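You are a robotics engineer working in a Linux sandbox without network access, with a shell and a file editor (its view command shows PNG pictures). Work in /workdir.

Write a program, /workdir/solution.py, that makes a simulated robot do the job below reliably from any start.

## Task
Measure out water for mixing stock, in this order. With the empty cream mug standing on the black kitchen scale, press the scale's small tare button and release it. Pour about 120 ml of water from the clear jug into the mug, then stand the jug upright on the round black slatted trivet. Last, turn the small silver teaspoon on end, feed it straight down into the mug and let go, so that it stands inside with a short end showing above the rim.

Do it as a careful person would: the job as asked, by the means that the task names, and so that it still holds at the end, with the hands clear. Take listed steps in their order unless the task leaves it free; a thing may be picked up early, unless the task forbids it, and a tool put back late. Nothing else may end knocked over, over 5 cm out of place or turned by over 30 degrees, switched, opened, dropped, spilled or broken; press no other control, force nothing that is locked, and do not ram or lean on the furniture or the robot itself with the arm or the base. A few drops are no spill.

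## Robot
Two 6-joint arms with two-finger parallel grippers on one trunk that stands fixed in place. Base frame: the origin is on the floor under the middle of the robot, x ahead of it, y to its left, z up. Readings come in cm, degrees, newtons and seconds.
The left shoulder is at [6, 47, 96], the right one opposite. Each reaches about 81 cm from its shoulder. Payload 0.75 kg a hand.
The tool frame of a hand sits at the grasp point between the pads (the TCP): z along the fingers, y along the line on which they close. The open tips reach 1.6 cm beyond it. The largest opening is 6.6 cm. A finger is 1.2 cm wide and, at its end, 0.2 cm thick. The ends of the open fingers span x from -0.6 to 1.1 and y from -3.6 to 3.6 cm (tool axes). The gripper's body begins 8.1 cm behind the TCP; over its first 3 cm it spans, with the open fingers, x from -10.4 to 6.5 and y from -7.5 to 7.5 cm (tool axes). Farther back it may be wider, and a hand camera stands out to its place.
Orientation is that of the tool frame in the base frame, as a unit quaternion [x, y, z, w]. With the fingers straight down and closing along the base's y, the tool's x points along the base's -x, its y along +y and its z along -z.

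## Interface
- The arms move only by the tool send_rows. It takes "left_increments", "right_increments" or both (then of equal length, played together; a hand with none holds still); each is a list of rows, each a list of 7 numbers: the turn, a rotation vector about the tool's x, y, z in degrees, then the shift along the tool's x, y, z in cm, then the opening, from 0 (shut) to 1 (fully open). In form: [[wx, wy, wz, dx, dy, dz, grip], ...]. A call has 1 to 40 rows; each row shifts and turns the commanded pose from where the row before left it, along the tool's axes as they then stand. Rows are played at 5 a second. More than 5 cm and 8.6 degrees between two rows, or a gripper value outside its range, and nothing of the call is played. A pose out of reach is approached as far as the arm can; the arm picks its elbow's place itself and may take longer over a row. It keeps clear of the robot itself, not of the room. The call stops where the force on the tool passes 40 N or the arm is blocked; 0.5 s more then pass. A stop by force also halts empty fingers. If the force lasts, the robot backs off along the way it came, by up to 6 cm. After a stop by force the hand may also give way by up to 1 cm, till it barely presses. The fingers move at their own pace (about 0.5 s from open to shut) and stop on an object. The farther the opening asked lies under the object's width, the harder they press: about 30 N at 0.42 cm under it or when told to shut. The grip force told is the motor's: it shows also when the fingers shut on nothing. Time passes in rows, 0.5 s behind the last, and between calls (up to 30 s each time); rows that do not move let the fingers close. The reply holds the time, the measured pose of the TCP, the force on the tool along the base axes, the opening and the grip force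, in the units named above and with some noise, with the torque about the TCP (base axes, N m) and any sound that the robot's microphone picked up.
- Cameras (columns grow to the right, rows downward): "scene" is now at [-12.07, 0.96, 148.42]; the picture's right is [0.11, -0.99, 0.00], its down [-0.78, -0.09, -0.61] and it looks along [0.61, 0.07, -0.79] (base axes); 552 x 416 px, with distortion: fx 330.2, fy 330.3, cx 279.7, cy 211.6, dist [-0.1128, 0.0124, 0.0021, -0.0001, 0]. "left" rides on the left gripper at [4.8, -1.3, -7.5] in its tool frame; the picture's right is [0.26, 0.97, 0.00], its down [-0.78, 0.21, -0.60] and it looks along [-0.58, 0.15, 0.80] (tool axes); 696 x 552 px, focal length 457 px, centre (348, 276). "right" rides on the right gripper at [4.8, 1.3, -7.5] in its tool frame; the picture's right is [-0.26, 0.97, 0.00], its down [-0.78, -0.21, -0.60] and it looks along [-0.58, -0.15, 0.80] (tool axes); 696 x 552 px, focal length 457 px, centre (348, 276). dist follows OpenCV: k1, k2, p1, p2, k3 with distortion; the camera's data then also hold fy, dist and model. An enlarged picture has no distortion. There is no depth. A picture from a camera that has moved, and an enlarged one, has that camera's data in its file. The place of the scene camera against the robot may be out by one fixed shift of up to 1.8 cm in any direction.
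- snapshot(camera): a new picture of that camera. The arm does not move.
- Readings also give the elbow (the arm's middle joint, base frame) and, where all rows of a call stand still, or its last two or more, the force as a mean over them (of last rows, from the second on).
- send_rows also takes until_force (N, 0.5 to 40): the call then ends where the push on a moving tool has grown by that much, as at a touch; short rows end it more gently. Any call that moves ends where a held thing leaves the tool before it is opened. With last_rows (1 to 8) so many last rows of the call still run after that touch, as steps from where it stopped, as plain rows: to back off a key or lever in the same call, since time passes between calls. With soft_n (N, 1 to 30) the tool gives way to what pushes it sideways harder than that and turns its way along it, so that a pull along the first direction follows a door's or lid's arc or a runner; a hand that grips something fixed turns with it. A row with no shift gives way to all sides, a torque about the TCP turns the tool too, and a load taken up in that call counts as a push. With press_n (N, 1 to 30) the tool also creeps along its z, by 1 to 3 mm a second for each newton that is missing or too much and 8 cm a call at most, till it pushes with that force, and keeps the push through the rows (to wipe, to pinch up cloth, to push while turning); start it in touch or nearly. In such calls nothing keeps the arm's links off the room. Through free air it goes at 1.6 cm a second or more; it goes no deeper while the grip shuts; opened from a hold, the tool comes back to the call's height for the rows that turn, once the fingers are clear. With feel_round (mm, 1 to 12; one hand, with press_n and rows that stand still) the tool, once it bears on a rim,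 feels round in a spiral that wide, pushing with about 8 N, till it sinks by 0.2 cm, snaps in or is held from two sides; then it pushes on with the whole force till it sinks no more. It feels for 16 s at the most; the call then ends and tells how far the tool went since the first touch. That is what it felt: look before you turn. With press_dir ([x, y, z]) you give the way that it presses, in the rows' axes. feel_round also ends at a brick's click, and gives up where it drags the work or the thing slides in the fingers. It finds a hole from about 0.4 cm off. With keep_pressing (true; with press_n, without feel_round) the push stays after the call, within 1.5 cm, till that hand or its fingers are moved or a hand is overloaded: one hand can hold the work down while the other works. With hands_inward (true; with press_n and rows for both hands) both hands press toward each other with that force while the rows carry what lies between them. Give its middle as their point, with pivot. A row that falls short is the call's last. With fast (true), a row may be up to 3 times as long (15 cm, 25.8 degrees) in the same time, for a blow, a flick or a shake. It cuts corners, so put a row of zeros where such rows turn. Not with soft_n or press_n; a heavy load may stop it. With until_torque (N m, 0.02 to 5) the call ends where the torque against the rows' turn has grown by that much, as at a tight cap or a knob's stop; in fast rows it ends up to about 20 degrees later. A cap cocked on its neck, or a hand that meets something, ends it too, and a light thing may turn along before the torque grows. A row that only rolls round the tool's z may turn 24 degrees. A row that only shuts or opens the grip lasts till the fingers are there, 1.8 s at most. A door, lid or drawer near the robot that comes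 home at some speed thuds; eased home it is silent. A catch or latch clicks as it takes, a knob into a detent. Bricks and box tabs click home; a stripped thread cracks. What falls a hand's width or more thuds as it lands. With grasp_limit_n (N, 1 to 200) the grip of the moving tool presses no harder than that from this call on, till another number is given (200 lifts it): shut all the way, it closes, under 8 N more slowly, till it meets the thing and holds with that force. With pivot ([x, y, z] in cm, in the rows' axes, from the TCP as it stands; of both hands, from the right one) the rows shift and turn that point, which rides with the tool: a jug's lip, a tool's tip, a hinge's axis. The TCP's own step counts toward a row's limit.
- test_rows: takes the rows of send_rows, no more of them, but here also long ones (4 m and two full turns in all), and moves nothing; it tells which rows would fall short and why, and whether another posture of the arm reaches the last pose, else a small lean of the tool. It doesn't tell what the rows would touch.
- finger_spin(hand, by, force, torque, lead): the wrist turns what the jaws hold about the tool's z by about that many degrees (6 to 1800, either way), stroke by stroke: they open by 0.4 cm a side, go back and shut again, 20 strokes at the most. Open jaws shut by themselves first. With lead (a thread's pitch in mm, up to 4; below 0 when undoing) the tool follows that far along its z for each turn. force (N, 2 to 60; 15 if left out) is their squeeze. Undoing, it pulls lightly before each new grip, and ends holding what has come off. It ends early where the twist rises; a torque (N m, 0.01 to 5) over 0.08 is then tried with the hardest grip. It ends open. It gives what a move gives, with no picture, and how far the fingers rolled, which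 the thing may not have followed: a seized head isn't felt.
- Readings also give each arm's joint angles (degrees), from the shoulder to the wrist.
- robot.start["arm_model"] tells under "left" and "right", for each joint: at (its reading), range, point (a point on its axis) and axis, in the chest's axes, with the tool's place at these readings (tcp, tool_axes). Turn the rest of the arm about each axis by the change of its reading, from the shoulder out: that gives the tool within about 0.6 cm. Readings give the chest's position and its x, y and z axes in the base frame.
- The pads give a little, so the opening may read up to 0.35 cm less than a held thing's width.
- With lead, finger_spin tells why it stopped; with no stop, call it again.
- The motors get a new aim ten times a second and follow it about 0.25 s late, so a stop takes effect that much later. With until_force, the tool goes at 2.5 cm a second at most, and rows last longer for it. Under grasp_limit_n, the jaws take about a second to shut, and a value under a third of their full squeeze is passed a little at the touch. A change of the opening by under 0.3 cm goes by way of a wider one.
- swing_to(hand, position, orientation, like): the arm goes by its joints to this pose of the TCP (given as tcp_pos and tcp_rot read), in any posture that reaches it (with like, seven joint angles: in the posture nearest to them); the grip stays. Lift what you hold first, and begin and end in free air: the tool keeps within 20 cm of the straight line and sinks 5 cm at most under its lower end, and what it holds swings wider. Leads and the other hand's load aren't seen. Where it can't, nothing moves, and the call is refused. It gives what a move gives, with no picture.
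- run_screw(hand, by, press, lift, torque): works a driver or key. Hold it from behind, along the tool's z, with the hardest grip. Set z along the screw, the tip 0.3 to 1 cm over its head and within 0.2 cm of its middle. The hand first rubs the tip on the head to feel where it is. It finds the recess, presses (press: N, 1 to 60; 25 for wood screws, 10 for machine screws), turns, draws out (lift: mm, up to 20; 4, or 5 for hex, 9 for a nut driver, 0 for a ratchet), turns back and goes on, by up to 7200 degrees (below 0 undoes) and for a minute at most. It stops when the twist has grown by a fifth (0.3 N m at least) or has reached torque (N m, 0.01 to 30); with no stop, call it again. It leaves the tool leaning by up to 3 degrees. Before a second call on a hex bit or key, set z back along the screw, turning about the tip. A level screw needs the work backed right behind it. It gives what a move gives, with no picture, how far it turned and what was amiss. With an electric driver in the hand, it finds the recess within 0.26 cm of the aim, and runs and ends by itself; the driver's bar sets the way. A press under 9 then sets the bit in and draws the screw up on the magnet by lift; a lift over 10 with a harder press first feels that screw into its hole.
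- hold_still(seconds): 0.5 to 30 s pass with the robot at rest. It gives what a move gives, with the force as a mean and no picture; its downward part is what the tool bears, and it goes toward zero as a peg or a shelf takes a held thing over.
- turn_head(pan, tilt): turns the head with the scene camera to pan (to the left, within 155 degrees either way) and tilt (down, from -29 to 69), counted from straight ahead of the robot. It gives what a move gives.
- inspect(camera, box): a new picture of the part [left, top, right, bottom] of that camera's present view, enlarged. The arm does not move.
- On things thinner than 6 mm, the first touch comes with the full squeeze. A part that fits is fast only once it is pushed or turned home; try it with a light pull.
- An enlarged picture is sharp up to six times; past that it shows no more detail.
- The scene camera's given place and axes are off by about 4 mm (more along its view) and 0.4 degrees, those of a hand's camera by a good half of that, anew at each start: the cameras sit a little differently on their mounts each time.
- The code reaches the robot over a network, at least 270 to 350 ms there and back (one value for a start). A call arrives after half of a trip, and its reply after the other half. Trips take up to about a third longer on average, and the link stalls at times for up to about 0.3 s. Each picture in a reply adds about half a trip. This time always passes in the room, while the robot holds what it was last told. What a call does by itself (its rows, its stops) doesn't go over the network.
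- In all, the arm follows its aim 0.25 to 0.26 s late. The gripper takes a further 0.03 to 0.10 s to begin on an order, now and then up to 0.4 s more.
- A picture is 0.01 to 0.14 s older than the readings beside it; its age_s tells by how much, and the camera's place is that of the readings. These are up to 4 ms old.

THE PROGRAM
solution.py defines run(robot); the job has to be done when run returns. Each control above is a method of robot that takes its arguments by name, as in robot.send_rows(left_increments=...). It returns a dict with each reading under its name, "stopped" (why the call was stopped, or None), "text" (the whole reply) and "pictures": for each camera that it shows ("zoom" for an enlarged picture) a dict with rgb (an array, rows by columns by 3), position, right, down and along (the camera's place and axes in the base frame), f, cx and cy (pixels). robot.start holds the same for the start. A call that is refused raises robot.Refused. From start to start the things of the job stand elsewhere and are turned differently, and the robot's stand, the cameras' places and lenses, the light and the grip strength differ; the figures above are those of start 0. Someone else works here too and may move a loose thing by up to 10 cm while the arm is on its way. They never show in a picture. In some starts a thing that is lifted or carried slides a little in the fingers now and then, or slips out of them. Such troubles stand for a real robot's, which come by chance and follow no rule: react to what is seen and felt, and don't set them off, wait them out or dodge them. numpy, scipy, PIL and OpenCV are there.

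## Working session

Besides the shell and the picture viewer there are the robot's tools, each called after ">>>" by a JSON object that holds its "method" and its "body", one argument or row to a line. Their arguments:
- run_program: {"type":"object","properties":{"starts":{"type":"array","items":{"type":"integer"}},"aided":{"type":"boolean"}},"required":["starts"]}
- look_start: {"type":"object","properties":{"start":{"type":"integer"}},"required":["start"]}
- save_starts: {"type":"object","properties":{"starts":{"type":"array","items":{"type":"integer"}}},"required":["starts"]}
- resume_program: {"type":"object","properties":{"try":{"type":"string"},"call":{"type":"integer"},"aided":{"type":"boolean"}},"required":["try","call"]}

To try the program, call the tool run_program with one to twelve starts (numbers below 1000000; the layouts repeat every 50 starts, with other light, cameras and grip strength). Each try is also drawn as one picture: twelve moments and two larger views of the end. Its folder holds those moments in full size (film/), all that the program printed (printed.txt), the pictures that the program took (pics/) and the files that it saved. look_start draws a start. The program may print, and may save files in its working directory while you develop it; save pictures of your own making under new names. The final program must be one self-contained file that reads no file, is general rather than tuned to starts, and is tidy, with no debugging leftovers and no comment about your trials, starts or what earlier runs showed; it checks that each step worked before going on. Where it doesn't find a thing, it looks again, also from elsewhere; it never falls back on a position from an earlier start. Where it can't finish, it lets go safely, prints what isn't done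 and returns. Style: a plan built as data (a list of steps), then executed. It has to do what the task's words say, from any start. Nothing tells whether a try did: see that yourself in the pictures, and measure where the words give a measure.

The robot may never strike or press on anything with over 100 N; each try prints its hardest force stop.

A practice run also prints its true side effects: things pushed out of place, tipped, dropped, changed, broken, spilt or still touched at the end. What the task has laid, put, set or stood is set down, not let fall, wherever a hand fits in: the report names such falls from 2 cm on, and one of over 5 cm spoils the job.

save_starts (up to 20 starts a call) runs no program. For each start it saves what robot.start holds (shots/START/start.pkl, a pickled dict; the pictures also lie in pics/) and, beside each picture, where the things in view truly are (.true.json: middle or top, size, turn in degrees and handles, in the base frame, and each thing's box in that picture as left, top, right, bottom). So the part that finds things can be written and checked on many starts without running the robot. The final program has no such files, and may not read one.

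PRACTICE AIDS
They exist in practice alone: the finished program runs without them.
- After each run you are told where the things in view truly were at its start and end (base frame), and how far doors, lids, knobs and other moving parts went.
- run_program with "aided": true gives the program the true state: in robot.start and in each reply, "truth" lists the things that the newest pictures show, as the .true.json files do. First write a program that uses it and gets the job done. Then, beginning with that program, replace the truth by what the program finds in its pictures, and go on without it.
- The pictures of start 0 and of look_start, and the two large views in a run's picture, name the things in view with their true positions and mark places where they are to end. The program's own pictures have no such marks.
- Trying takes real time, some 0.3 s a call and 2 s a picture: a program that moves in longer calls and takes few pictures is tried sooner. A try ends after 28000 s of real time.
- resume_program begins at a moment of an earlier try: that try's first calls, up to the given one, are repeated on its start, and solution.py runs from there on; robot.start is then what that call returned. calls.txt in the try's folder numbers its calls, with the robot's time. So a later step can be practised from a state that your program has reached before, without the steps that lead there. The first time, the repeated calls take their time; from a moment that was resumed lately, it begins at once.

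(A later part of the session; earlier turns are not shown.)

```bash
cd /workdir && ls && ls src dev && cat build.sh && wc -l src/*
```

```text
build.sh
dev
pics
runs
shots
solution.py
src
start0
dev:
L.py
base.py
collect.py
devlib.py
drops.sh
dry.py
ds.py
ed.py
exp.py
exp2.py
exp3.py
exp4.py
exp5.py
exp6.py
exp7.py
false.py
kin.py
lay.py
mf.py
mkexp.py
mont.py
moved0.py
moves.py
ocr.py
pud.py
slosh.py
solution_039.py
solution_044.py
solution_053.py
src_013
src_014
src_028
src_029
src_032
src_037
src_039
src_043
src_044
src_045
src_053
state.py
sum.sh
t1.py
t10.py
t11.py
t12.py
t13.py
t14.py
t15.py
t16.py
t17.py
t18.py
t19.py
t2.py
t20.py
t21.py
t22.py
t23.py
t24.py
t25.py
t26.py
t3.py
t4.py
t5.py
t6.py
t7.py
t8.py
tab.py
tail.py
util.py

src:
00_head.py
10_geom.py
20_view.py
30_shapes.py
40_arm.py
50_cell.py
60_find.py
70_job.py
80_plan.py
#!/bin/bash
cd /workdir
python3 - "$@" <<'P'
import glob,sys
parts=[open(f).read().strip('\n') for f in sorted(glob.glob('src/*.py'))]
s='\n\n\n'.join(parts)+'\n'
for extra in sys.argv[1:]: s+=open(extra).read()
open('solution.py','w').write(s); compile(s,'solution.py','exec'); print(len(s.split('\n')),'lines')
P
   18 src/00_head.py
   72 src/10_geom.py
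  147 src/20_view.py
  148 src/30_shapes.py
  204 src/40_arm.py
   43 src/50_cell.py
  192 src/60_find.py
  515 src/70_job.py
   50 src/80_plan.py
 1389 total
```

```bash
cd /workdir && ls runs | tail -30 && ls runs/060_start*/ | head -40
```

```text
058_start233
058_start244
058_start254
058_start264
058_start271
058_start296
059_start151
059_start220
059_start227
059_start229
059_start233
059_start254
059_start264
059_start271
059_start319
059_start343
059_start4
059_start59
060_start130
060_start155
060_start212
060_start220
060_start254
060_start264
060_start272
060_start319
060_start343
060_start4
060_start52
060_start59
runs/060_start130/:
calls.txt
film
film.png
fit000_panel.jpg
fit001_mug.jpg
fit002_jug.jpg
fit003_trivet.jpg
fit004_panel.jpg
fit005_mug.jpg
fit006_spoon.jpg
fit007_spoon.jpg
fit008_spoon.jpg
fit009_mug.jpg
fit010_spoon.jpg
fit011_spoon.jpg
fit012_mug.jpg
fit013_spoon.jpg
fit014_spoon.jpg
fits.pkl
letgo.jpg
log.txt
pics
printed.txt
solution.py

runs/060_start155/:
calls.txt
film
film.png
fit000_panel.jpg
fit001_mug.jpg
fit002_jug.jpg
fit003_trivet.jpg
fit004_panel.jpg
fit005_mug.jpg
fit006_spoon.jpg
fit007_spoon.jpg
fit008_spoon.jpg
fit009_mug.jpg
```

```bash
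cd /workdir && ./build.sh && cat src/00_head.py src/10_geom.py src/20_view.py src/30_shapes.py
```

```text
1401 lines
"""Tares the scale, pours 120 ml into the mug, stands the jug on the trivet and the teaspoon in the mug.

Things are found by fitting their outlines to edges in the pictures. Frames are 4 x 4 matrices in the base
frame; lengths are in cm and angles in degrees.
"""
import re
from collections import Counter, namedtuple
from functools import cached_property, partial
from itertools import product

import cv2
import numpy as np
from scipy.spatial.transform import Rotation


class Trouble(Exception):
    """A step did not work out."""

# ---------------------------------------------------------------- frames


def shift(x=0.0, y=0.0, z=0.0):
    frame = np.eye(4)
    frame[:3, 3] = x, y, z
    return frame


def turn(vector):
    """The frame turned by a rotation vector given in degrees."""
    frame = np.eye(4)
    frame[:3, :3] = cv2.Rodrigues(np.radians(np.asarray(vector, float)))[0]
    return frame


def turn_x(angle):
    return turn([angle, 0, 0])


def turn_y(angle):
    return turn([0, angle, 0])


def turn_z(angle):
    return turn([0, 0, angle])


def place(frame):
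    return frame[:3, 3]


def carry(frame, points):
    return np.asarray(points, float) @ frame[:3, :3].T + place(frame)


def inverse(frame):
    return np.linalg.inv(frame)


def turn_between(first, second):
    """The rotation vector, in the first frame's axes, that leads to the second."""
    return Rotation.from_matrix(first[:3, :3].T @ second[:3, :3]).as_rotvec(degrees=True)


def distance(first, second):
    return float(np.linalg.norm(place(first) - place(second)))


def heading(frame):
    return float(np.degrees(np.arctan2(frame[1, 0], frame[0, 0])))


def lean(frame):
    return float(np.degrees(np.arccos(np.clip(frame[2, 2], -1, 1))))


def wrap(angle):
    return (angle + 180.0) % 360.0 - 180.0


def unit(vectors):
    return vectors / (np.linalg.norm(vectors, axis=-1, keepdims=True) + 1e-9)


def between(first, second, step, swing):
    """Frames on the straight way to the second, at most step cm and swing degrees apart."""
    vector = turn_between(first, second)
    count = int(np.ceil(max(distance(first, second) / step, np.linalg.norm(vector) / swing, 1)))
    way = place(second) - place(first)
    return [shift(*(way * k / count)) @ first @ turn(vector * k / count) for k in range(1, count + 1)]

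# ---------------------------------------------------------------- pictures

COLOUR_PLANES = np.float32([[0.33, -0.75, 0.9], [0.33, -0.75, -0.9], [0.33, 1.5, 0.0]])


class View:
    """A picture with its camera; hulls are the robot's parts that may hide things in it."""

    def __init__(self, picture, hulls=()):
        self.rgb = np.asarray(picture["rgb"])
        self.size = np.array(self.rgb.shape[1::-1])
        self.eye = np.asarray(picture["position"], float)
        self.axes = np.array([picture["right"], picture["down"], picture["along"]], float)
        self.focal = np.array([picture["f"], picture.get("fy", picture["f"])])
        self.centre = np.array([picture["cx"], picture["cy"]]) - 0.5
        self.dist = picture.get("dist")
        self.hulls = hulls
        self.fields = {}

    def project(self, points):
        local = (np.asarray(points, float) - self.eye) @ self.axes.T
        flat = local[..., :2] / np.maximum(local[..., 2:], 0.5)
        if self.dist is not None:
            square = np.minimum((flat**2).sum(-1, keepdims=True), 2.5)
            flat = flat * (1 + self.dist[0] * square + self.dist[1] * square**2)
        return flat * self.focal + self.centre

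    def pixels_per_cm(self, point):
        return self.focal[0] / max((np.asarray(point) - self.eye) @ self.axes[2], 1.0)

    @staticmethod
    def sample(image, pixels):
        grid = np.clip(pixels, -1e4, 1e4).astype(np.float32)
        return cv2.remap(image, grid[..., 0], grid[..., 1], cv2.INTER_LINEAR)

    def flattened(self, frame, length, width, cell):
        """The frame's xy plane as seen from above: rows run along its x and columns along its y."""
        rows, columns = np.meshgrid(np.arange(cell - length, length, 2 * cell) / 2,
                                    np.arange(cell - width, width, 2 * cell) / 2, indexing="ij")
        points = carry(frame, np.dstack([rows, columns, 0 * rows]))
        return self.sample(self.rgb, self.project(points)).astype(np.float32), points

    @cached_property
    def open_part(self):
        """1 where the picture is neither its border nor covered by the robot."""
        mask = np.zeros(self.rgb.shape[:2], np.uint8)
        mask[3:-3, 3:-3] = 1
        for hull in self.hulls:
            ahead = hull[(hull - self.eye) @ self.axes[2] > 1.0]
            if len(ahead) > 3:
                corners = cv2.convexHull(np.clip(self.project(ahead), -1e4, 1e4).astype(np.int32))
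                cv2.fillConvexPoly(mask, corners, 0)
        return cv2.erode(mask, np.ones((9, 9), np.uint8)).astype(np.float32)

    @cached_property
    def edges(self):
        """Thin edges as doubled-angle vectors; faint and strong edges come out nearly equally long."""
        planes = cv2.GaussianBlur(self.rgb.astype(np.float32), (0, 0), 1.0) @ COLOUR_PLANES
        across = cv2.Sobel(planes, cv2.CV_32F, 1, 0, scale=0.125)
        down = cv2.Sobel(planes, cv2.CV_32F, 0, 1, scale=0.125)
        doubled = np.dstack([(across**2 - down**2).sum(2), 2 * (across * down).sum(2)])
        power = np.hypot(doubled[..., 0], doubled[..., 1])
        angle = np.arctan2(doubled[..., 1], doubled[..., 0]) / 2
        grid = np.dstack(np.meshgrid(np.arange(self.size[0]), np.arange(self.size[1])))
        normal = np.dstack([np.cos(angle), np.sin(angle)])
        crest = (power >= self.sample(power, grid + normal)) & (power > self.sample(power, grid - normal))
        floor = 4 * np.median(power) + 0.5
        return (doubled * (crest * self.open_part / (power + floor))[..., None]).astype(np.float32)

    def agreement(self, pixels, normals, blur):
        """About 1 where an edge with that normal lies within blur pixels, 0 or less where none does."""
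        if blur not in self.fields:
            self.fields[blur] = cv2.GaussianBlur(self.edges, (0, 0), blur) * np.float32(2.5 * blur)
        field = self.sample(self.fields[blur], pixels)
        cosine, sine = normals[..., 0], normals[..., 1]
        along = field[..., 0] * (cosine**2 - sine**2) + field[..., 1] * 2 * cosine * sine
        askew = field[..., 1] * (cosine**2 - sine**2) - field[..., 0] * 2 * cosine * sine
        return np.clip(along - 0.7 * np.abs(askew), -0.15, 1.0)

    def trace(self, points, tangents):
        """Pixels and picture normals of points on curves."""
        pixels = self.project(points)
        along = unit(self.project(points + 0.05 * tangents) - pixels)
        return pixels, along[..., ::-1] * [1, -1]


def scan(view, outline, frames, blur, thin=1):
    """How well an outline, as it looks in the first frame, matches the picture in each of the frames."""
    points, tangents = (part[::thin] for part in outline(carry(inverse(frames[0]), view.eye)))
    scores = []
    for first in range(0, len(frames), 2000):
        turns, places = frames[first:first + 2000, :3, :3], frames[first:first + 2000, None, :3, 3]
        pixels, normals = view.trace(points @ turns.swapaxes(1, 2) + places, tangents @ turns.swapaxes(1, 2))
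        seen = view.sample(view.open_part, pixels).sum(1)
        scores.append(view.agreement(pixels, normals, blur).sum(1) / np.maximum(seen, 0.4 * len(points)))
    return np.concatenate(scores)


def displaced(frame, pivot, changes):
    """The frame after each change: a turn about the pivot in degrees, then a shift, in base axes."""
    changes = np.atleast_2d(changes)
    moves = np.tile(np.eye(4), (len(changes), 1, 1))
    moves[:, :3, :3] = Rotation.from_rotvec(changes[:, :3], degrees=True).as_matrix()
    moves[:, :3, 3] = pivot - moves[:, :3, :3] @ pivot + changes[:, 3:]
    return moves @ frame


def refine(view, outline, guess, pivot, spread, change, reach):
    """Pulls the outline onto the nearest edges, held to the guess by its spread; gives the change."""
    for window in np.geomspace(max(reach, 1.5), 1.5, 9):
        frame = displaced(guess, pivot, change)[0]
        points, tangents = outline(carry(inverse(frame), view.eye))
        points = carry(frame, points)
        pixels, normals = view.trace(points, tangents @ frame[:3, :3].T)
        steps = np.arange(-int(2.5 * window) - 1, int(2.5 * window) + 2)
        match = view.agreement(pixels[:, None] + steps[:, None] * normals[:, None], normals[:, None], 0.8)
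        votes = np.maximum(match, 0)**2 * np.exp(-0.5 * (steps / window)**2)
        total = votes.sum(1) + 1e-6
        offsets = votes @ steps / total
        scatter = votes @ steps**2 / total - offsets**2
        weights = total / (total + 0.5) / (scatter + 0.3 * window**2 + 0.3 * offsets**2) / 6
        nudges = displaced(np.eye(4), pivot + change[3:], np.diag(0.01 * spread))
        slopes = np.array([((view.project(carry(nudge, points)) - pixels) * normals).sum(1) * 100
                           for nudge in nudges])
        held = change / np.maximum(spread, 1e-9)
        change = change + spread * np.linalg.solve((slopes * weights) @ slopes.T + np.eye(6),
                                                   (slopes * weights) @ offsets - held)
    return change


def locate(view, outline, guess, spread, pivot=None):
    """The best fitting frame near the guess and its match; spread holds three angles and three lengths."""
    spread = np.asarray(spread, float)
    pivot = place(guess) if pivot is None else pivot
    random, seeds, fits = np.random.default_rng(0), np.zeros((1, 6)), []
    blur = float(np.clip(0.4 * view.pixels_per_cm(place(guess)), 4, 12))
    for width in (1.2, 0.45, 0.2):
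        scaled = random.choice(seeds, 3000) + width * random.normal(size=(3000, 6)) * (spread > 0)
        scores = scan(view, outline, displaced(guess, pivot, scaled * spread), round(blur), thin=2)
        seeds = scaled[np.argsort(0.003 * (scaled**2).sum(1) - scores)[:80]]
        for seed in seeds[:4]:
            change = refine(view, outline, guess, pivot, spread, seed * spread, 1.5 * blur)
            frames = displaced(guess, pivot, change)
            match = scan(view, outline, frames, 1.5)[0]
            fits.append((match - 0.003 * ((change / np.maximum(spread, 1e-9))**2).sum(), frames[0], match))
        blur /= 1.5
    return max(fits, key=lambda fit: fit[0])[1:]
# ---------------------------------------------------------------- shapes of the things
# An outline takes the eye's place in the thing's own frame and gives points and tangents of its edges.

TABLE = 85.0
JUG_RIM, JUG_FOOT, JUG_HEIGHT, JUG_SPOUT = 6.0, 5.0, 14.5, 1.15
JUG_LIP = np.array([-JUG_RIM - JUG_SPOUT, 0, JUG_HEIGHT])
JUG_HANDLE = np.array([[6.2, 13.45, 0.5, 1.0], [7.0, 13.45, 0.5, 1.0], [7.8, 13.45, 0.5, 1.0],
                       [8.6, 13.3, 0.52, 1.05], [9.3, 12.8, 0.55, 1.1], [9.65, 12.0, 0.55, 1.1],
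                       [9.7, 11.0, 0.55, 1.1], [9.55, 8.0, 0.55, 1.1], [9.4, 5.0, 0.5, 1.0],
                       [9.3, 3.0, 0.45, 0.85]])
MUG_RADIUS, MUG_BORE, MUG_HEIGHT, MUG_FLOOR = 3.9, 3.45, 9.5, 0.7
MUG_HANDLE = np.array([[4.2, 7.8, 0.45, 0.65], [5.2, 8.2, 0.45, 0.65], [6.0, 7.9, 0.45, 0.65],
                       [6.8, 7.1, 0.45, 0.65], [7.15, 5.8, 0.45, 0.65], [6.95, 4.5, 0.45, 0.65],
                       [6.3, 3.3, 0.45, 0.65], [5.3, 2.3, 0.45, 0.65], [4.2, 1.8, 0.45, 0.65]])
SCALE_HEIGHT, SCALE_LENGTH, SCALE_WIDTH = 1.8, 22.0, 17.0
MUG_ON_SCALE = shift(1.8, 0, SCALE_HEIGHT)
DISPLAY = shift(-8.6, 0, SCALE_HEIGHT + 0.05)
DISPLAY_HEIGHT, DISPLAY_WIDTH = 2.4, 6.0
BUTTON = shift(-8.6, -5.5, SCALE_HEIGHT + 0.3)
BUTTON_RADIUS = 0.85
TRIVET_RADIUS, TRIVET_HEIGHT = 9.0, 1.8
SPOON_TIP = np.array([7.0, 0, 1.1])
SPOON_BOWL, SPOON_BOWL_SIZE = np.array([4.7, 0, 1.15]), np.array([2.25, 1.45, 1.0])
SPOON_SHAPE = np.array([[-7.0, 0.1, 0.2], [-6.8, 0.38, 0.2], [-6.2, 0.46, 0.2], [-5.0, 0.44, 0.27],
                        [-3.0, 0.36, 0.55], [-1.0, 0.28, 0.9], [1.0, 0.21, 1.2], [2.35, 0.2, 1.3],
                        [2.6, 0.55, 1.25], [3.0, 1.0, 1.2], [3.6, 1.33, 1.18], [4.4, 1.45, 1.15],
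                        [5.3, 1.33, 1.12], [6.2, 0.98, 1.1], [6.8, 0.5, 1.1], [7.0, 0.1, 1.1]])
SPOON_UNDERSIDE = np.array([[-7, 0], [-5, 0.1], [-3, 0.35], [-1, 0.7], [1, 1.0], [3, 0.6], [4.7, 0], [6.2, 0.4]])
SPOON_BALANCE, SPOON_GRAMS = 1.2, 24
FULL_TURN = np.arange(0, 361, 5.0)


def curve(points, spacing):
    """Evenly spaced rows along a chain of rows whose first three columns are a place, with its tangents."""
    points = np.asarray(points, float)
    run = np.concatenate([[0], np.cumsum(np.linalg.norm(np.diff(points[:, :3], axis=0), axis=1))])
    stops = np.linspace(0, run[-1], max(int(run[-1] / spacing), 1) + 1)
    even = np.column_stack([np.interp(stops, run, column) for column in points.T])
    return (even[1:] + even[:-1]) / 2, unit(np.diff(even[:, :3], axis=0))


def ring(radius, height, angles):
    angles = np.radians(angles)
    return np.column_stack([radius * np.cos(angles), radius * np.sin(angles), height + 0 * angles])


def joined(*curves):
    return tuple(np.vstack(parts) for parts in zip(*curves))


def cone_edges(eye, foot, top, height, spacing):
    """The two flanks and the near side of the foot of an upright cone."""
    facing = np.degrees(np.arctan2(eye[1], eye[0]))
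    half = np.degrees(np.arccos(np.clip((foot + (top - foot) * eye[2] / height) / np.hypot(*eye[:2]), -0.9, 0.98)))
    flanks = [curve(np.vstack([ring(foot, 0.3, [angle]), ring(top, height, [angle])]), spacing)
              for angle in (facing - half, facing + half)]
    return joined(*flanks, curve(ring(foot, 0.25, facing + np.linspace(-half, half, 24)), spacing))


def jug_body_outline(eye):
    return joined(curve(ring(JUG_RIM - 0.05, JUG_HEIGHT, FULL_TURN), 0.6),
                  cone_edges(eye, JUG_FOOT, JUG_RIM - 0.05, JUG_HEIGHT - 0.7, 0.6))


def handle_edges(eye, handle):
    """Both edges of a handle; each row of it holds a reach, a height, half the thickness and half the width."""
    out, up, thick, wide = handle.T
    spine, tangents = curve(np.column_stack([out, 0 * out, up, thick, wide]), 0.4)
    across = np.cross(tangents, [0, 1, 0]) * spine[:, 3:4]
    sideways = np.array([0, 1, 0]) * spine[:, 4:5]
    outward = np.cross(tangents, eye - spine[:, :3])
    share = unit(np.column_stack([(across * outward).sum(1), (sideways * outward).sum(1)]))
    bulge = across * share[:, :1] + sideways * share[:, 1:]
    return joined((spine[:, :3] + bulge, tangents), (spine[:, :3] - bulge, tangents))


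def jug_outline(eye):
    radius = JUG_RIM + JUG_SPOUT * np.exp(-((FULL_TURN - 180) / 19)**2)
    return joined(curve(ring(radius, JUG_HEIGHT - 0.05, FULL_TURN), 0.5),
                  cone_edges(eye, JUG_FOOT, JUG_RIM - 0.05, JUG_HEIGHT - 0.7, 0.5), handle_edges(eye, JUG_HANDLE))


def mug_outline(eye):
    return joined(curve(ring(MUG_RADIUS - 0.05, MUG_HEIGHT - 0.1, FULL_TURN), 0.5),
                  curve(ring(MUG_BORE, MUG_HEIGHT - 0.1, FULL_TURN), 0.5),
                  cone_edges(eye, MUG_RADIUS - 0.1, MUG_RADIUS, MUG_HEIGHT - 0.3, 0.5))


def mug_handle_outline(eye):
    return handle_edges(eye, MUG_HANDLE)


def trivet_outline(eye):
    return joined(curve(ring(TRIVET_RADIUS - 0.05, TRIVET_HEIGHT - 0.3, FULL_TURN), 0.6))


def rectangle(frame, length, width, corner, spacing):
    x, y = length / 2, width / 2
    sides = [[(-x, corner - y, 0), (-x, y - corner, 0)], [(x, corner - y, 0), (x, y - corner, 0)],
             [(corner - x, -y, 0), (x - corner, -y, 0)], [(corner - x, y, 0), (x - corner, y, 0)]]
    return joined(*[curve(carry(frame, side), spacing) for side in sides])


def ground(points):
    """The height of the scale or the worktop under points, all in the scale's frame."""
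    return SCALE_HEIGHT * (np.abs(points[..., :2]) < [SCALE_LENGTH / 2, SCALE_WIDTH / 2]).all(-1)


def display_outline(eye):
    return rectangle(DISPLAY, DISPLAY_HEIGHT, DISPLAY_WIDTH, 0.1, 0.25)


def scale_outline(eye):
    return joined(display_outline(eye), rectangle(shift(z=SCALE_HEIGHT - 0.3), SCALE_LENGTH, SCALE_WIDTH, 2.0, 0.7))


def button_outline(eye):
    letter = [[(0.36, -0.36, 0), (0.36, 0.36, 0)], *[[(0.2, y, 0), (-0.4, y, 0)] for y in (0.09, -0.09)]]
    return joined(curve(carry(BUTTON, ring(BUTTON_RADIUS, 0, FULL_TURN)), 0.15),
                  *[curve(carry(BUTTON, stroke), 0.08) for stroke in letter])


def panel_outline(eye):
    return joined(scale_outline(eye), button_outline(eye))


def scale_and_mug_outline(eye):
    points, tangents = mug_outline(carry(inverse(MUG_ON_SCALE), eye))
    return joined(scale_outline(eye), (carry(MUG_ON_SCALE, points), tangents))


def rolled(angle):
    """The spoon's frame after a roll about its length; half a turn leaves it resting on its face."""
    end = SPOON_SHAPE[0] * [1, 0, 1]
    return shift(*end) @ turn(angle * unit(np.array([1, 0, 0.055]))) @ shift(*-end)


def face_up(spoon):
    return spoon if lean(spoon) < 90 else spoon @ rolled(180)


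def spoon_outline(eye):
    """Both sides of handle and bowl, and the bowl's belly where it shows beyond the rim."""
    towards = unit((eye - SPOON_BOWL) / SPOON_BOWL_SIZE)
    across = unit(np.cross(towards, [0, 0, 1]))
    below = np.cross(towards, across)
    belly = ring(1, 0, np.arange(10, 171, 10.0))[:, :2] @ [across, below] * SPOON_BOWL_SIZE + SPOON_BOWL
    return joined(curve(SPOON_SHAPE, 0.3), curve(SPOON_SHAPE * [1, -1, 1], 0.3), curve(belly, 0.4))
```

```bash
cd /workdir && cat src/40_arm.py src/50_cell.py src/60_find.py
```

```text
# ---------------------------------------------------------------- arms

SHOULDERS = {"left": np.array([6.0, 47.0, 96.0]), "right": np.array([6.0, -47.0, 96.0])}
JOINT_SIGNS = {"left": np.array([-1, 1, 1, -1, 1, -1]), "right": np.ones(6)}
JOINT_LOW = np.array([-175.0, -104.0, 2.0, -175.0, 0.0, -175.0])
JOINT_HIGH = np.array([175.0, 70.0, 178.0, 175.0, 126.0, 175.0])
UPPER_ARM, FOREARM, HAND, ELBOW_OFFSET = 30.59, 30.0, 20.0, 11.25
FULL_OPENING = 6.6
FINGERTIP = 1.6
FINGERS_DOWN = turn_y(180)
TRAVEL_HEIGHT = TABLE + 18.5


def arm_frames(side, joints):
    """The frames of elbow and tool at these joint angles."""
    base, shoulder, elbow, roll, pitch, spin = joints
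    upper = shift(*SHOULDERS[side]) @ turn_z(base) @ turn_y(shoulder + ELBOW_OFFSET) @ shift(z=UPPER_ARM)
    lower = upper @ turn_y(elbow - ELBOW_OFFSET)
    return lower, lower @ shift(z=FOREARM) @ turn_z(roll) @ turn_y(pitch) @ turn_z(spin) @ shift(z=HAND)


def joints_for(side, tool, near=None):
    """Joint angles for a tool frame, counted on from those near; the elbow is stretched if it is too far."""
    wrist = carry(tool, [0, 0, -HAND]) - SHOULDERS[side]
    span = np.clip(np.linalg.norm(wrist), 1.0, UPPER_ARM + FOREARM)
    base = np.degrees(np.arctan2(wrist[1], wrist[0]))
    slope = np.degrees(np.arctan2(np.hypot(wrist[0], wrist[1]), wrist[2]))
    upper = slope - np.degrees(np.arccos(min(1, (UPPER_ARM**2 + span**2 - FOREARM**2) / (2 * UPPER_ARM * span))))
    lower = slope + np.degrees(np.arccos(min(1, (FOREARM**2 + span**2 - UPPER_ARM**2) / (2 * FOREARM * span))))
    rest = (turn_z(base) @ turn_y(lower)).T[:3, :3] @ tool[:3, :3]
    wrist_angles = np.degrees([np.arctan2(rest[1, 2], rest[0, 2]), np.arccos(np.clip(rest[2, 2], -1, 1)),
                               np.arctan2(rest[2, 1], -rest[2, 0])])
    joints = np.array([base, upper - ELBOW_OFFSET, lower - upper + ELBOW_OFFSET, *wrist_angles])
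    return joints if near is None else near + wrap(joints - near)


def joint_room(side, way, joints=None):
    """The least room, in degrees, to a joint's limit, a straight wrist or a stretched elbow on a way."""
    room = np.inf
    for tool in way:
        joints = joints_for(side, tool, joints)
        room = min(room, (joints - JOINT_LOW).min(), (JOINT_HIGH - joints).min(),
                   joints[4] - 8, (joints[2] - ELBOW_OFFSET - 8) / 2)
    return float(room)


def box(xs, ys, zs):
    return np.array([(x, y, z) for x in xs for y in ys for z in zs], float)


def finger_hulls(opening):
    """The corners of both fingers, in tool axes."""
    finger = np.vstack([box((-0.6, 0.8), (0, 0.2), (FINGERTIP,)), box((-3.0, 2.6), (0.3, 2.9), (-5.2,))])
    return [(finger + [0, opening / 2, 0]) * [1, side, 1] for side in (1, -1)]


def hand_hulls(opening):
    """The corners of the fingers, their rail, the two cameras and the wrist, in tool axes."""
    return finger_hulls(opening) + [box((-3.0, 3.0), (-7.5, 7.5), (-8.1, -11.0)),
                                    box((-3.0, 2.6), (-2.9 - opening / 2, 2.9 + opening / 2), (-5.2, -8.1)),
                                    box((3.0, 6.5), (-2.0, 2.0), (-7.0, -10.5)),
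                                    box((-10.4, -3.0), (-2.2, 2.2), (-9.0, -13.0)),
                                    box((-3.5, 3.5), (-3.0, 3.0), (-11.0, -23.0))]


def hand_points(opening):
    """Corners of the gripper and points halfway between them, in tool axes."""
    return np.vstack([np.unique(((hull[:, None] + hull) / 2).reshape(-1, 3), axis=0) for hull in hand_hulls(opening)])


def lift_needed(points, obstacles, gap):
    """How far points must rise to keep a gap from upright cylinders, each (middle, radius, top)."""
    lift = -np.inf
    for middle, radius, top in obstacles:
        beside = np.maximum(np.linalg.norm(points[:, :2] - middle[:2], axis=1) - radius, 0)
        near = beside < gap
        lift = (top + np.sqrt(gap**2 - beside[near]**2) - points[near, 2]).max(initial=lift)
    return float(lift)


def clearance(points, obstacles):
    """The least distance from points to the obstacles."""
    return min(np.hypot(np.maximum(np.linalg.norm(points[:, :2] - middle[:2], axis=1) - radius, 0),
                        np.maximum(points[:, 2] - top, 0)).min() for middle, radius, top in obstacles)


def level(top):
    """An obstacle that fills the room up to that height."""
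    return np.zeros(3), np.inf, top


def hopping(way, points, obstacles, gap):
    """The way, raised smoothly wherever points that ride on it would come too near an obstacle."""
    lifts = np.array([max(lift_needed(carry(frame, points), obstacles, gap), 0) for frame in way])
    index = np.arange(len(way))
    lifts = (lifts - 1.2 * np.abs(index[:, None] - index)).max(1)
    return [shift(z=lift) @ frame for lift, frame in zip(lifts, way)]


class Arm:
    """One arm. Moves are counted from the measured pose, so the arm's lag never makes it overshoot."""

    def __init__(self, cell, side):
        self.cell, self.side = cell, side
        self.opening = self.width

    def reading(self, name):
        return self.cell.readings[f"{self.side}_{name}"]

    @property
    def tool(self):
        frame = shift(*self.reading("tcp_pos"))
        frame[:3, :3] = Rotation.from_quat(self.reading("tcp_rot")).as_matrix()
        return frame

    @property
    def joints(self):
        return np.delete(self.reading("joint angles"), 2) * JOINT_SIGNS[self.side]

    @property
    def width(self):
        return self.reading("width")

    def hulls(self):
        elbow, tool = arm_frames(self.side, self.joints)[0], self.tool
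        limb = box((-3.5, 3.5), (-3.5, 3.5), (-3.5, 3.5))
        ends = [SHOULDERS[self.side], place(elbow), carry(tool, [0, 0, -HAND])]
        links = [np.vstack([limb + first, limb + second]) for first, second in zip(ends, ends[1:])]
        return [carry(tool, hull) for hull in hand_hulls(self.width)] + links

    def play(self, way, **options):
        """Sends one row for each frame of the way; tells why the robot stopped, or None."""
        rows, last = [], self.tool
        grip = float(np.clip(self.opening / FULL_OPENING, 0, 1))
        for frame in way:
            rows.append([*map(float, turn_between(last, frame)), *map(float, place(inverse(last) @ frame)), grip])
            last = frame
        for first in range(0, len(rows), 40):
            rows_now = {f"{self.side}_increments": rows[first:first + 40]}
            stopped = self.cell.call("send_rows", **rows_now, **options)["stopped"]
            if stopped:
                return stopped
        return None

    def route(self, goals, step, swing):
        way = [self.tool]
        for goal in goals:
            way += between(way[-1], goal, step, swing)
        return way[1:]

    def move(self, *goals, step=2.5, swing=6.0):
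        """Goes straight through the goals in free air."""
        stopped = self.play(self.route(goals, step, swing))
        if stopped or distance(self.tool, goals[-1]) > 5:
            raise Trouble(f"the {self.side} arm did not get there: {stopped or 'out of reach'}")

    def settle(self, goal, within=0.2, tries=3, step=1.0, swing=3.0):
        """Goes to the goal and makes up for what the soft joints fall short by."""
        for _ in range(tries):
            if distance(self.tool, goal) < within and np.linalg.norm(turn_between(self.tool, goal)) < 4 * within:
                return
            self.move(goal, step=step, swing=swing)

    def arc(self, goal):
        """The tool's frames on the way to the goal when all joints turn evenly."""
        start, end = self.joints, joints_for(self.side, goal)
        count = int(np.abs(end - start).max() / 7) + 1
        return [arm_frames(self.side, start + (end - start) * k / count)[1] for k in range(count + 1)]

    def travel(self, goal):
        """Goes to the goal joint by joint, above all things, and then straight down to it."""
        way = hopping(self.arc(goal), hand_points(FULL_OPENING), [level(TRAVEL_HEIGHT)], 1.0)
        self.move(*way, goal, step=3.0, swing=8.0)

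    def touch_down(self, newtons):
        """Creeps straight down, by 2 cm or so, till the fingers bear on something with that force."""
        stopped = self.play([self.tool] * 20, press_n=newtons, press_dir=(-self.tool[2, :3]).tolist())
        if stopped:
            raise Trouble(f"the {self.side} arm was stopped: {stopped}")

    def stand_by(self):
        """Backs off along the fingers and a little upwards, and goes to wait beside the scene."""
        rest = shift(28, np.sign(SHOULDERS[self.side][1]) * 45, 117) @ FINGERS_DOWN
        try:
            if lift_needed(carry(self.tool, hand_points(self.width)), [level(TRAVEL_HEIGHT)], 1.0) > 0:
                self.move(shift(z=2.5) @ self.tool @ shift(z=-9), step=1.5)
            if distance(self.tool, rest) > 4:
                self.travel(rest)
        except Trouble:
            if place(self.tool)[2] < TRAVEL_HEIGHT:
                raise
            self.unfold(rest)

    def unfold(self, goal):
        """Has the robot find its own way to the goal, for an arm that is stuck above the things."""
        like = np.insert(joints_for(self.side, goal) * JOINT_SIGNS[self.side], 2, 0)
        self.cell.call("swing_to", hand=self.side, position=place(goal).tolist(),
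                       orientation=Rotation.from_matrix(goal[:3, :3]).as_quat().tolist(), like=like.tolist())

    def grip(self, opening, newtons=200):
        """Opens or shuts the fingers; a stop by force halts them, so they are then told once more."""
        self.opening = opening
        if self.play([self.tool] * 3, grasp_limit_n=newtons):
            self.play([self.tool] * 3)

# ---------------------------------------------------------------- the robot and its cameras

HEAD_POSES = [(0, 52), (14, 47), (-14, 57)]


class Cell:
    """The robot with its newest readings, its arms and its cameras."""

    def __init__(self, robot):
        self.robot, self.readings = robot, robot.start
        self.left, self.right = Arm(self, "left"), Arm(self, "right")
        self.eye_too_high = 0.0
        self.wide = None

    def call(self, name, **arguments):
        try:
            reply = getattr(self.robot, name)(**arguments)
        except self.robot.Refused as refusal:
            raise Trouble(f"{name} was refused: {refusal}") from refusal
        if "left_tcp_pos" in reply:
            self.readings = reply
        return reply

    def scene_view(self, picture):
        view = View(picture, self.left.hulls() + self.right.hulls())
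        view.eye = view.eye - [0, 0, self.eye_too_high]
        return view

    def overview(self, pan, tilt):
        self.call("turn_head", pan=pan, tilt=tilt)
        self.wide = self.scene_view(self.call("snapshot", camera="scene")["pictures"]["scene"])

    def zoom(self, point, radius):
        """An enlarged picture from the scene camera of what lies within the radius of the point."""
        reach = min(radius * self.wide.pixels_per_cm(point), self.wide.size[1] / 2 - 2) * np.array([4 / 3, 1])
        middle = np.clip(self.wide.project(point), reach, self.wide.size - reach)
        corners = [int(value) for value in (*(middle - reach), *(middle + reach))]
        return self.scene_view(self.call("inspect", camera="scene", box=corners)["pictures"]["zoom"])

    def hand_view(self, arm):
        picture = self.call("snapshot", camera=arm.side)["pictures"][arm.side]
        return View(picture, [carry(arm.tool, hull) for hull in finger_hulls(arm.width)])

# ---------------------------------------------------------------- finding the things

SPOON_AREA = np.array([38.0, 24.0, TABLE + 0.8])
GLYPH_WIDTH = 27
GLYPHS = {
    "0": "158851 495584 781077 870078 870069 870078 781077 495495 168961",
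    "1": "047700 688800 517800 007800 007810 007810 007810 337833 788888",
    "2": "168861 695596 550088 000396 003882 038720 387100 795444 888888",
    "3": "168861 685586 440087 002485 007861 002387 440068 784488 278872",
    "4": "001771 005881 028681 065581 371581 752582 888888 111582 000471",
    "5": "578884 683332 671100 686761 785685 110178 320078 783585 278861",
    "6": "048861 396586 781021 874651 886696 881079 781069 495387 168972",
    "7": "788888 455488 000393 001870 004930 018700 039500 059300 058200",
    "8": "268861 683485 871186 484583 288871 771286 860078 782387 279972",
    "9": "167750 684584 870187 870178 685588 167678 121187 684594 278850",
    "g": "278667 693398 870078 870078 781188 398788 033278 483386 158851",
}


def read_glyph(ink):
    if ink.shape[0] < 12:
        return "-"
    cells = cv2.resize(ink, (6, 9), interpolation=cv2.INTER_AREA).ravel()
    likeness, name = max((np.corrcoef(cells, [int(c) for c in shades.replace(" ", "")])[0, 1], name)
                         for name, shades in GLYPHS.items())
    return name if likeness > 0.8 else "?"


def read_display(view, scale):
    """The grams that the scale shows, or None where the display is hidden or unreadable."""
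    grey = view.flattened(scale @ DISPLAY @ turn_z(180), DISPLAY_HEIGHT - 0.2, DISPLAY_WIDTH - 0.3, 0.04)[0].mean(2)
    paper = cv2.morphologyEx(grey, cv2.MORPH_CLOSE, np.ones((21, 21))) + 1
    if paper.min() < 0.5 * np.median(paper):
        return None
    ink = 1 - grey / paper
    ink = np.clip(ink / np.percentile(ink, 97), 0, 1)
    blobs = cv2.connectedComponentsWithStats((ink > 0.5).astype(np.uint8))[2][1:]
    words = [ink[y:y + h, x:x + w] for x, y, w, h, area in sorted(map(tuple, blobs)) if area > 40]
    text = "".join(read_glyph(glyph) for word in words
                   for glyph in np.array_split(word, max(round(word.shape[1] / GLYPH_WIDTH), 1), axis=1))
    return int(text[:-1]) if re.fullmatch(r"-?\d+g", text) else None


def peaks(scores, spots, count=5):
    """The indices of the highest scores whose spots lie well apart."""
    found = []
    for _ in range(count):
        found.append(int(np.argmax(scores)))
        scores = np.where(np.linalg.norm(spots - spots[found[-1]], axis=1) < 5, -np.inf, scores)
    return found


def frames_at(spots, yaws, pitches=0):
    frames = np.tile(np.eye(4), (len(spots), 1, 1))
    frames[:, :3, :3] = Rotation.from_euler("ZY", np.column_stack([yaws, pitches + 0 * yaws]), degrees=True).as_matrix()
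    frames[:, :3, 3] = spots
    return frames


def best_frames(view, outline, frames, blur):
    """Those of the frames in which an outline matches best."""
    return frames[peaks(scan(view, outline, frames, blur, thin=2), frames[:, :3, 3])]


def outline_guesses(view, outline, yaws=None):
    """Places on the worktop where an outline matches; without yaws the thing is round."""
    spots = np.array(list(product(np.arange(16.0, 80), np.arange(-50.0, 40), [TABLE])))
    spots = spots[np.argsort(np.linalg.norm(spots - spots.mean(0), axis=1))]
    if yaws is None:
        towards = spots - view.eye
        return best_frames(view, outline, frames_at(spots, np.degrees(np.arctan2(towards[:, 1], towards[:, 0]))), 2)
    return best_frames(view, outline, frames_at(np.repeat(spots, len(yaws), axis=0), np.tile(yaws, len(spots))), 2)


def fallen_spoon_guesses(view, scale):
    """Where the spoon's outline matches, as it would come to rest on the scale, beside it or across its edge."""
    grid = box(np.arange(-15, 16, 0.5), np.arange(-11, 18, 0.5), np.arange(0, 360, 6))
    spots, yaws, (along, under) = grid * [1, 1, 0], grid[:, 2], SPOON_UNDERSIDE.T
    props = ground(spots[:, None] + along[:, None] * ring(1, 0, yaws)[:, None]) - under
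    slopes = np.linspace(-0.3, 0.3, 13)
    heights = np.array([(props + slope * (along - SPOON_BALANCE)).max(1) for slope in slopes])
    slope = slopes[heights.argmin(0)]
    spots[:, 2] = heights.min(0) + slope * SPOON_BALANCE
    return best_frames(view, spoon_outline, scale @ frames_at(spots, yaws, np.degrees(np.arctan(slope))), 3)


def spoon_guesses(view, grain=0.25):
    """Places where something of the spoon's shape stands out from bare worktop around it."""
    picture, points = view.flattened(shift(*SPOON_AREA), 56, 80, grain)
    ground = cv2.medianBlur(picture.astype(np.uint8), 29).astype(np.float32)
    odd = np.minimum(4 * np.linalg.norm(picture - ground, axis=2) / (np.linalg.norm(ground, axis=2) + 60), 1)
    grey = picture.mean(2)
    bare = (1 - odd) * np.clip(3.5 * grey / (np.percentile(grey, 75) + 1) - 1.5, 0, 1)
    rows, columns = np.mgrid[-9:9.01:grain, -9:9.01:grain]
    yaws, scores = np.arange(0, 360, 7.5), []
    for yaw in np.radians(yaws):
        along, aside = rows * np.cos(yaw) + columns * np.sin(yaw), columns * np.cos(yaw) - rows * np.sin(yaw)
        gap = np.abs(aside) - np.interp(along, *SPOON_SHAPE.T[:2]) + np.maximum(np.abs(along) - SPOON_TIP[0], 0)
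        parts = [(odd, (gap < 0.15) & (along < 2)), (odd, (gap < 0.15) & (along >= 2)), (bare, abs(gap - 1.6) < 0.6)]
        handle, bowl, around = (cv2.filter2D(image, -1, part / part.sum()) for image, part in parts)
        scores.append((handle * bowl * around**2).ravel())
    spots, scores = points.reshape(-1, 3), np.array(scores)
    return [shift(*spots[k, :2], TABLE) @ turn_z(yaws[scores[:, k].argmax()]) for k in peaks(scores.max(0), spots, 7)]


def best_turn(view, outline, frame):
    """The frame turned about its axis so that the outline matches best, and that match."""
    turned = [frame @ turn_z(yaw) for yaw in range(0, 360, 3)]
    return max(((frame, scan(view, outline, frame[None], 2)[0]) for frame in turned), key=lambda fit: fit[1])


def fit_jug(view, guess):
    """Fits the round body first and then looks for the side that the handle is on."""
    body = locate(view, jug_body_outline, guess, (0, 0, 0, 1.2, 1.2, 0))[0]
    return locate(view, jug_outline, best_turn(view, jug_outline, body)[0], (0, 0, 2, 0.4, 0.4, 0))


def fit_mug(view, guess):
    """Fits the round body; where the handle is hidden, it stays on the side that the guess has it on."""
    body, match = locate(view, mug_outline, guess, (0, 0, 0, 1.5, 1.5, 0))
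    turned, handle_match = best_turn(view, mug_handle_outline, body)
    return turned if handle_match > 0.45 else body, match


def fit_fallen_spoon(view, guess):
    """Fits the spoon either way up."""
    return max((SPOON.fit(view, guess @ rolled(angle)) for angle in (0, 180)), key=lambda fit: fit[1])


def fitter(outline, *spread):
    return lambda view, guess: locate(view, outline, guess, spread)


Thing = namedtuple("Thing", "name middle radius guesses fit least_match")
SCALE = Thing("scale", 3, 13, lambda cell: outline_guesses(cell.wide, scale_and_mug_outline, [0, -8, 8, -16, 16]),
              fitter(panel_outline, 0, 0, 4, 1.2, 1.2, 1.5), 0.5)
MUG = Thing("mug", 5, 10, None, fit_mug, 0.28)
JUG = Thing("jug", 7, 14, lambda cell: outline_guesses(cell.wide, jug_body_outline), fit_jug, 0.35)
TRIVET = Thing("trivet", 1, 12, lambda cell: outline_guesses(cell.wide, trivet_outline),
               fitter(trivet_outline, 0, 0, 0, 1.5, 1.5, 0), 0.45)
TRIVET_UNDER_JUG = TRIVET._replace(least_match=0.33)
SPOON = Thing("teaspoon", 1, 9, lambda cell: spoon_guesses(cell.zoom(SPOON_AREA, 32)),
              fitter(spoon_outline, 0, 0, 5, 1, 1, 0), 0.48)
FALLEN_SPOON = SPOON._replace(fit=fit_fallen_spoon, least_match=0.42)


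def confirm(cell, thing, *guesses):
    """The thing's frame, if an enlarged picture shows it near one of the guesses; the best match counts."""
    fits = [thing.fit(cell.zoom(place(guess) + [0, 0, thing.middle], thing.radius), guess) for guess in guesses]
    frame, match = max(fits, key=lambda fit: fit[1])
    return frame if match > thing.least_match else None


def find(cell, thing, likely=None):
    """Looks at the likely place first, then all over the worktop and with the head turned other ways."""
    def guesses():
        if likely is not None:
            yield likely
        for pose in HEAD_POSES:
            cell.overview(*pose)
            yield from thing.guesses(cell)

    for guess in guesses():
        frame = confirm(cell, thing, guess)
        if frame is not None:
            return frame
    raise Trouble(f"the {thing.name} was not found")


def find_lost_spoon(cell, scale, likely):
    """The spoon's frame, or None. All guesses are compared, as the scale's edges look a little like a spoon."""
    for pose in HEAD_POSES:
        cell.overview(*pose)
        fallen = fallen_spoon_guesses(cell.zoom(place(scale), 20), scale)
        flat = [guess for guess in SPOON.guesses(cell) if not ground(carry(inverse(scale) @ guess, SPOON_SHAPE)).any()]
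        spoon = confirm(cell, FALLEN_SPOON, likely, *fallen, *flat)
        if spoon is not None:
            return spoon
    return None


def sight(cell, arm, outline, guess, point, doubt):
    """A thing's frame as the hand's camera sees it, which makes up for the error in the hand's readings.

    That error is taken as a shift and a turn about a point, which is given in the thing's frame.
    """
    spread = doubt * np.array([3.3, 3.3, 3.8, 1.1, 1.1, 0.85])
    frame, match = locate(cell.hand_view(arm), outline, guess, spread, carry(guess, point))
    if match < 0.38:
        raise Trouble("the hand's camera does not show the thing where it was")
    return frame
```

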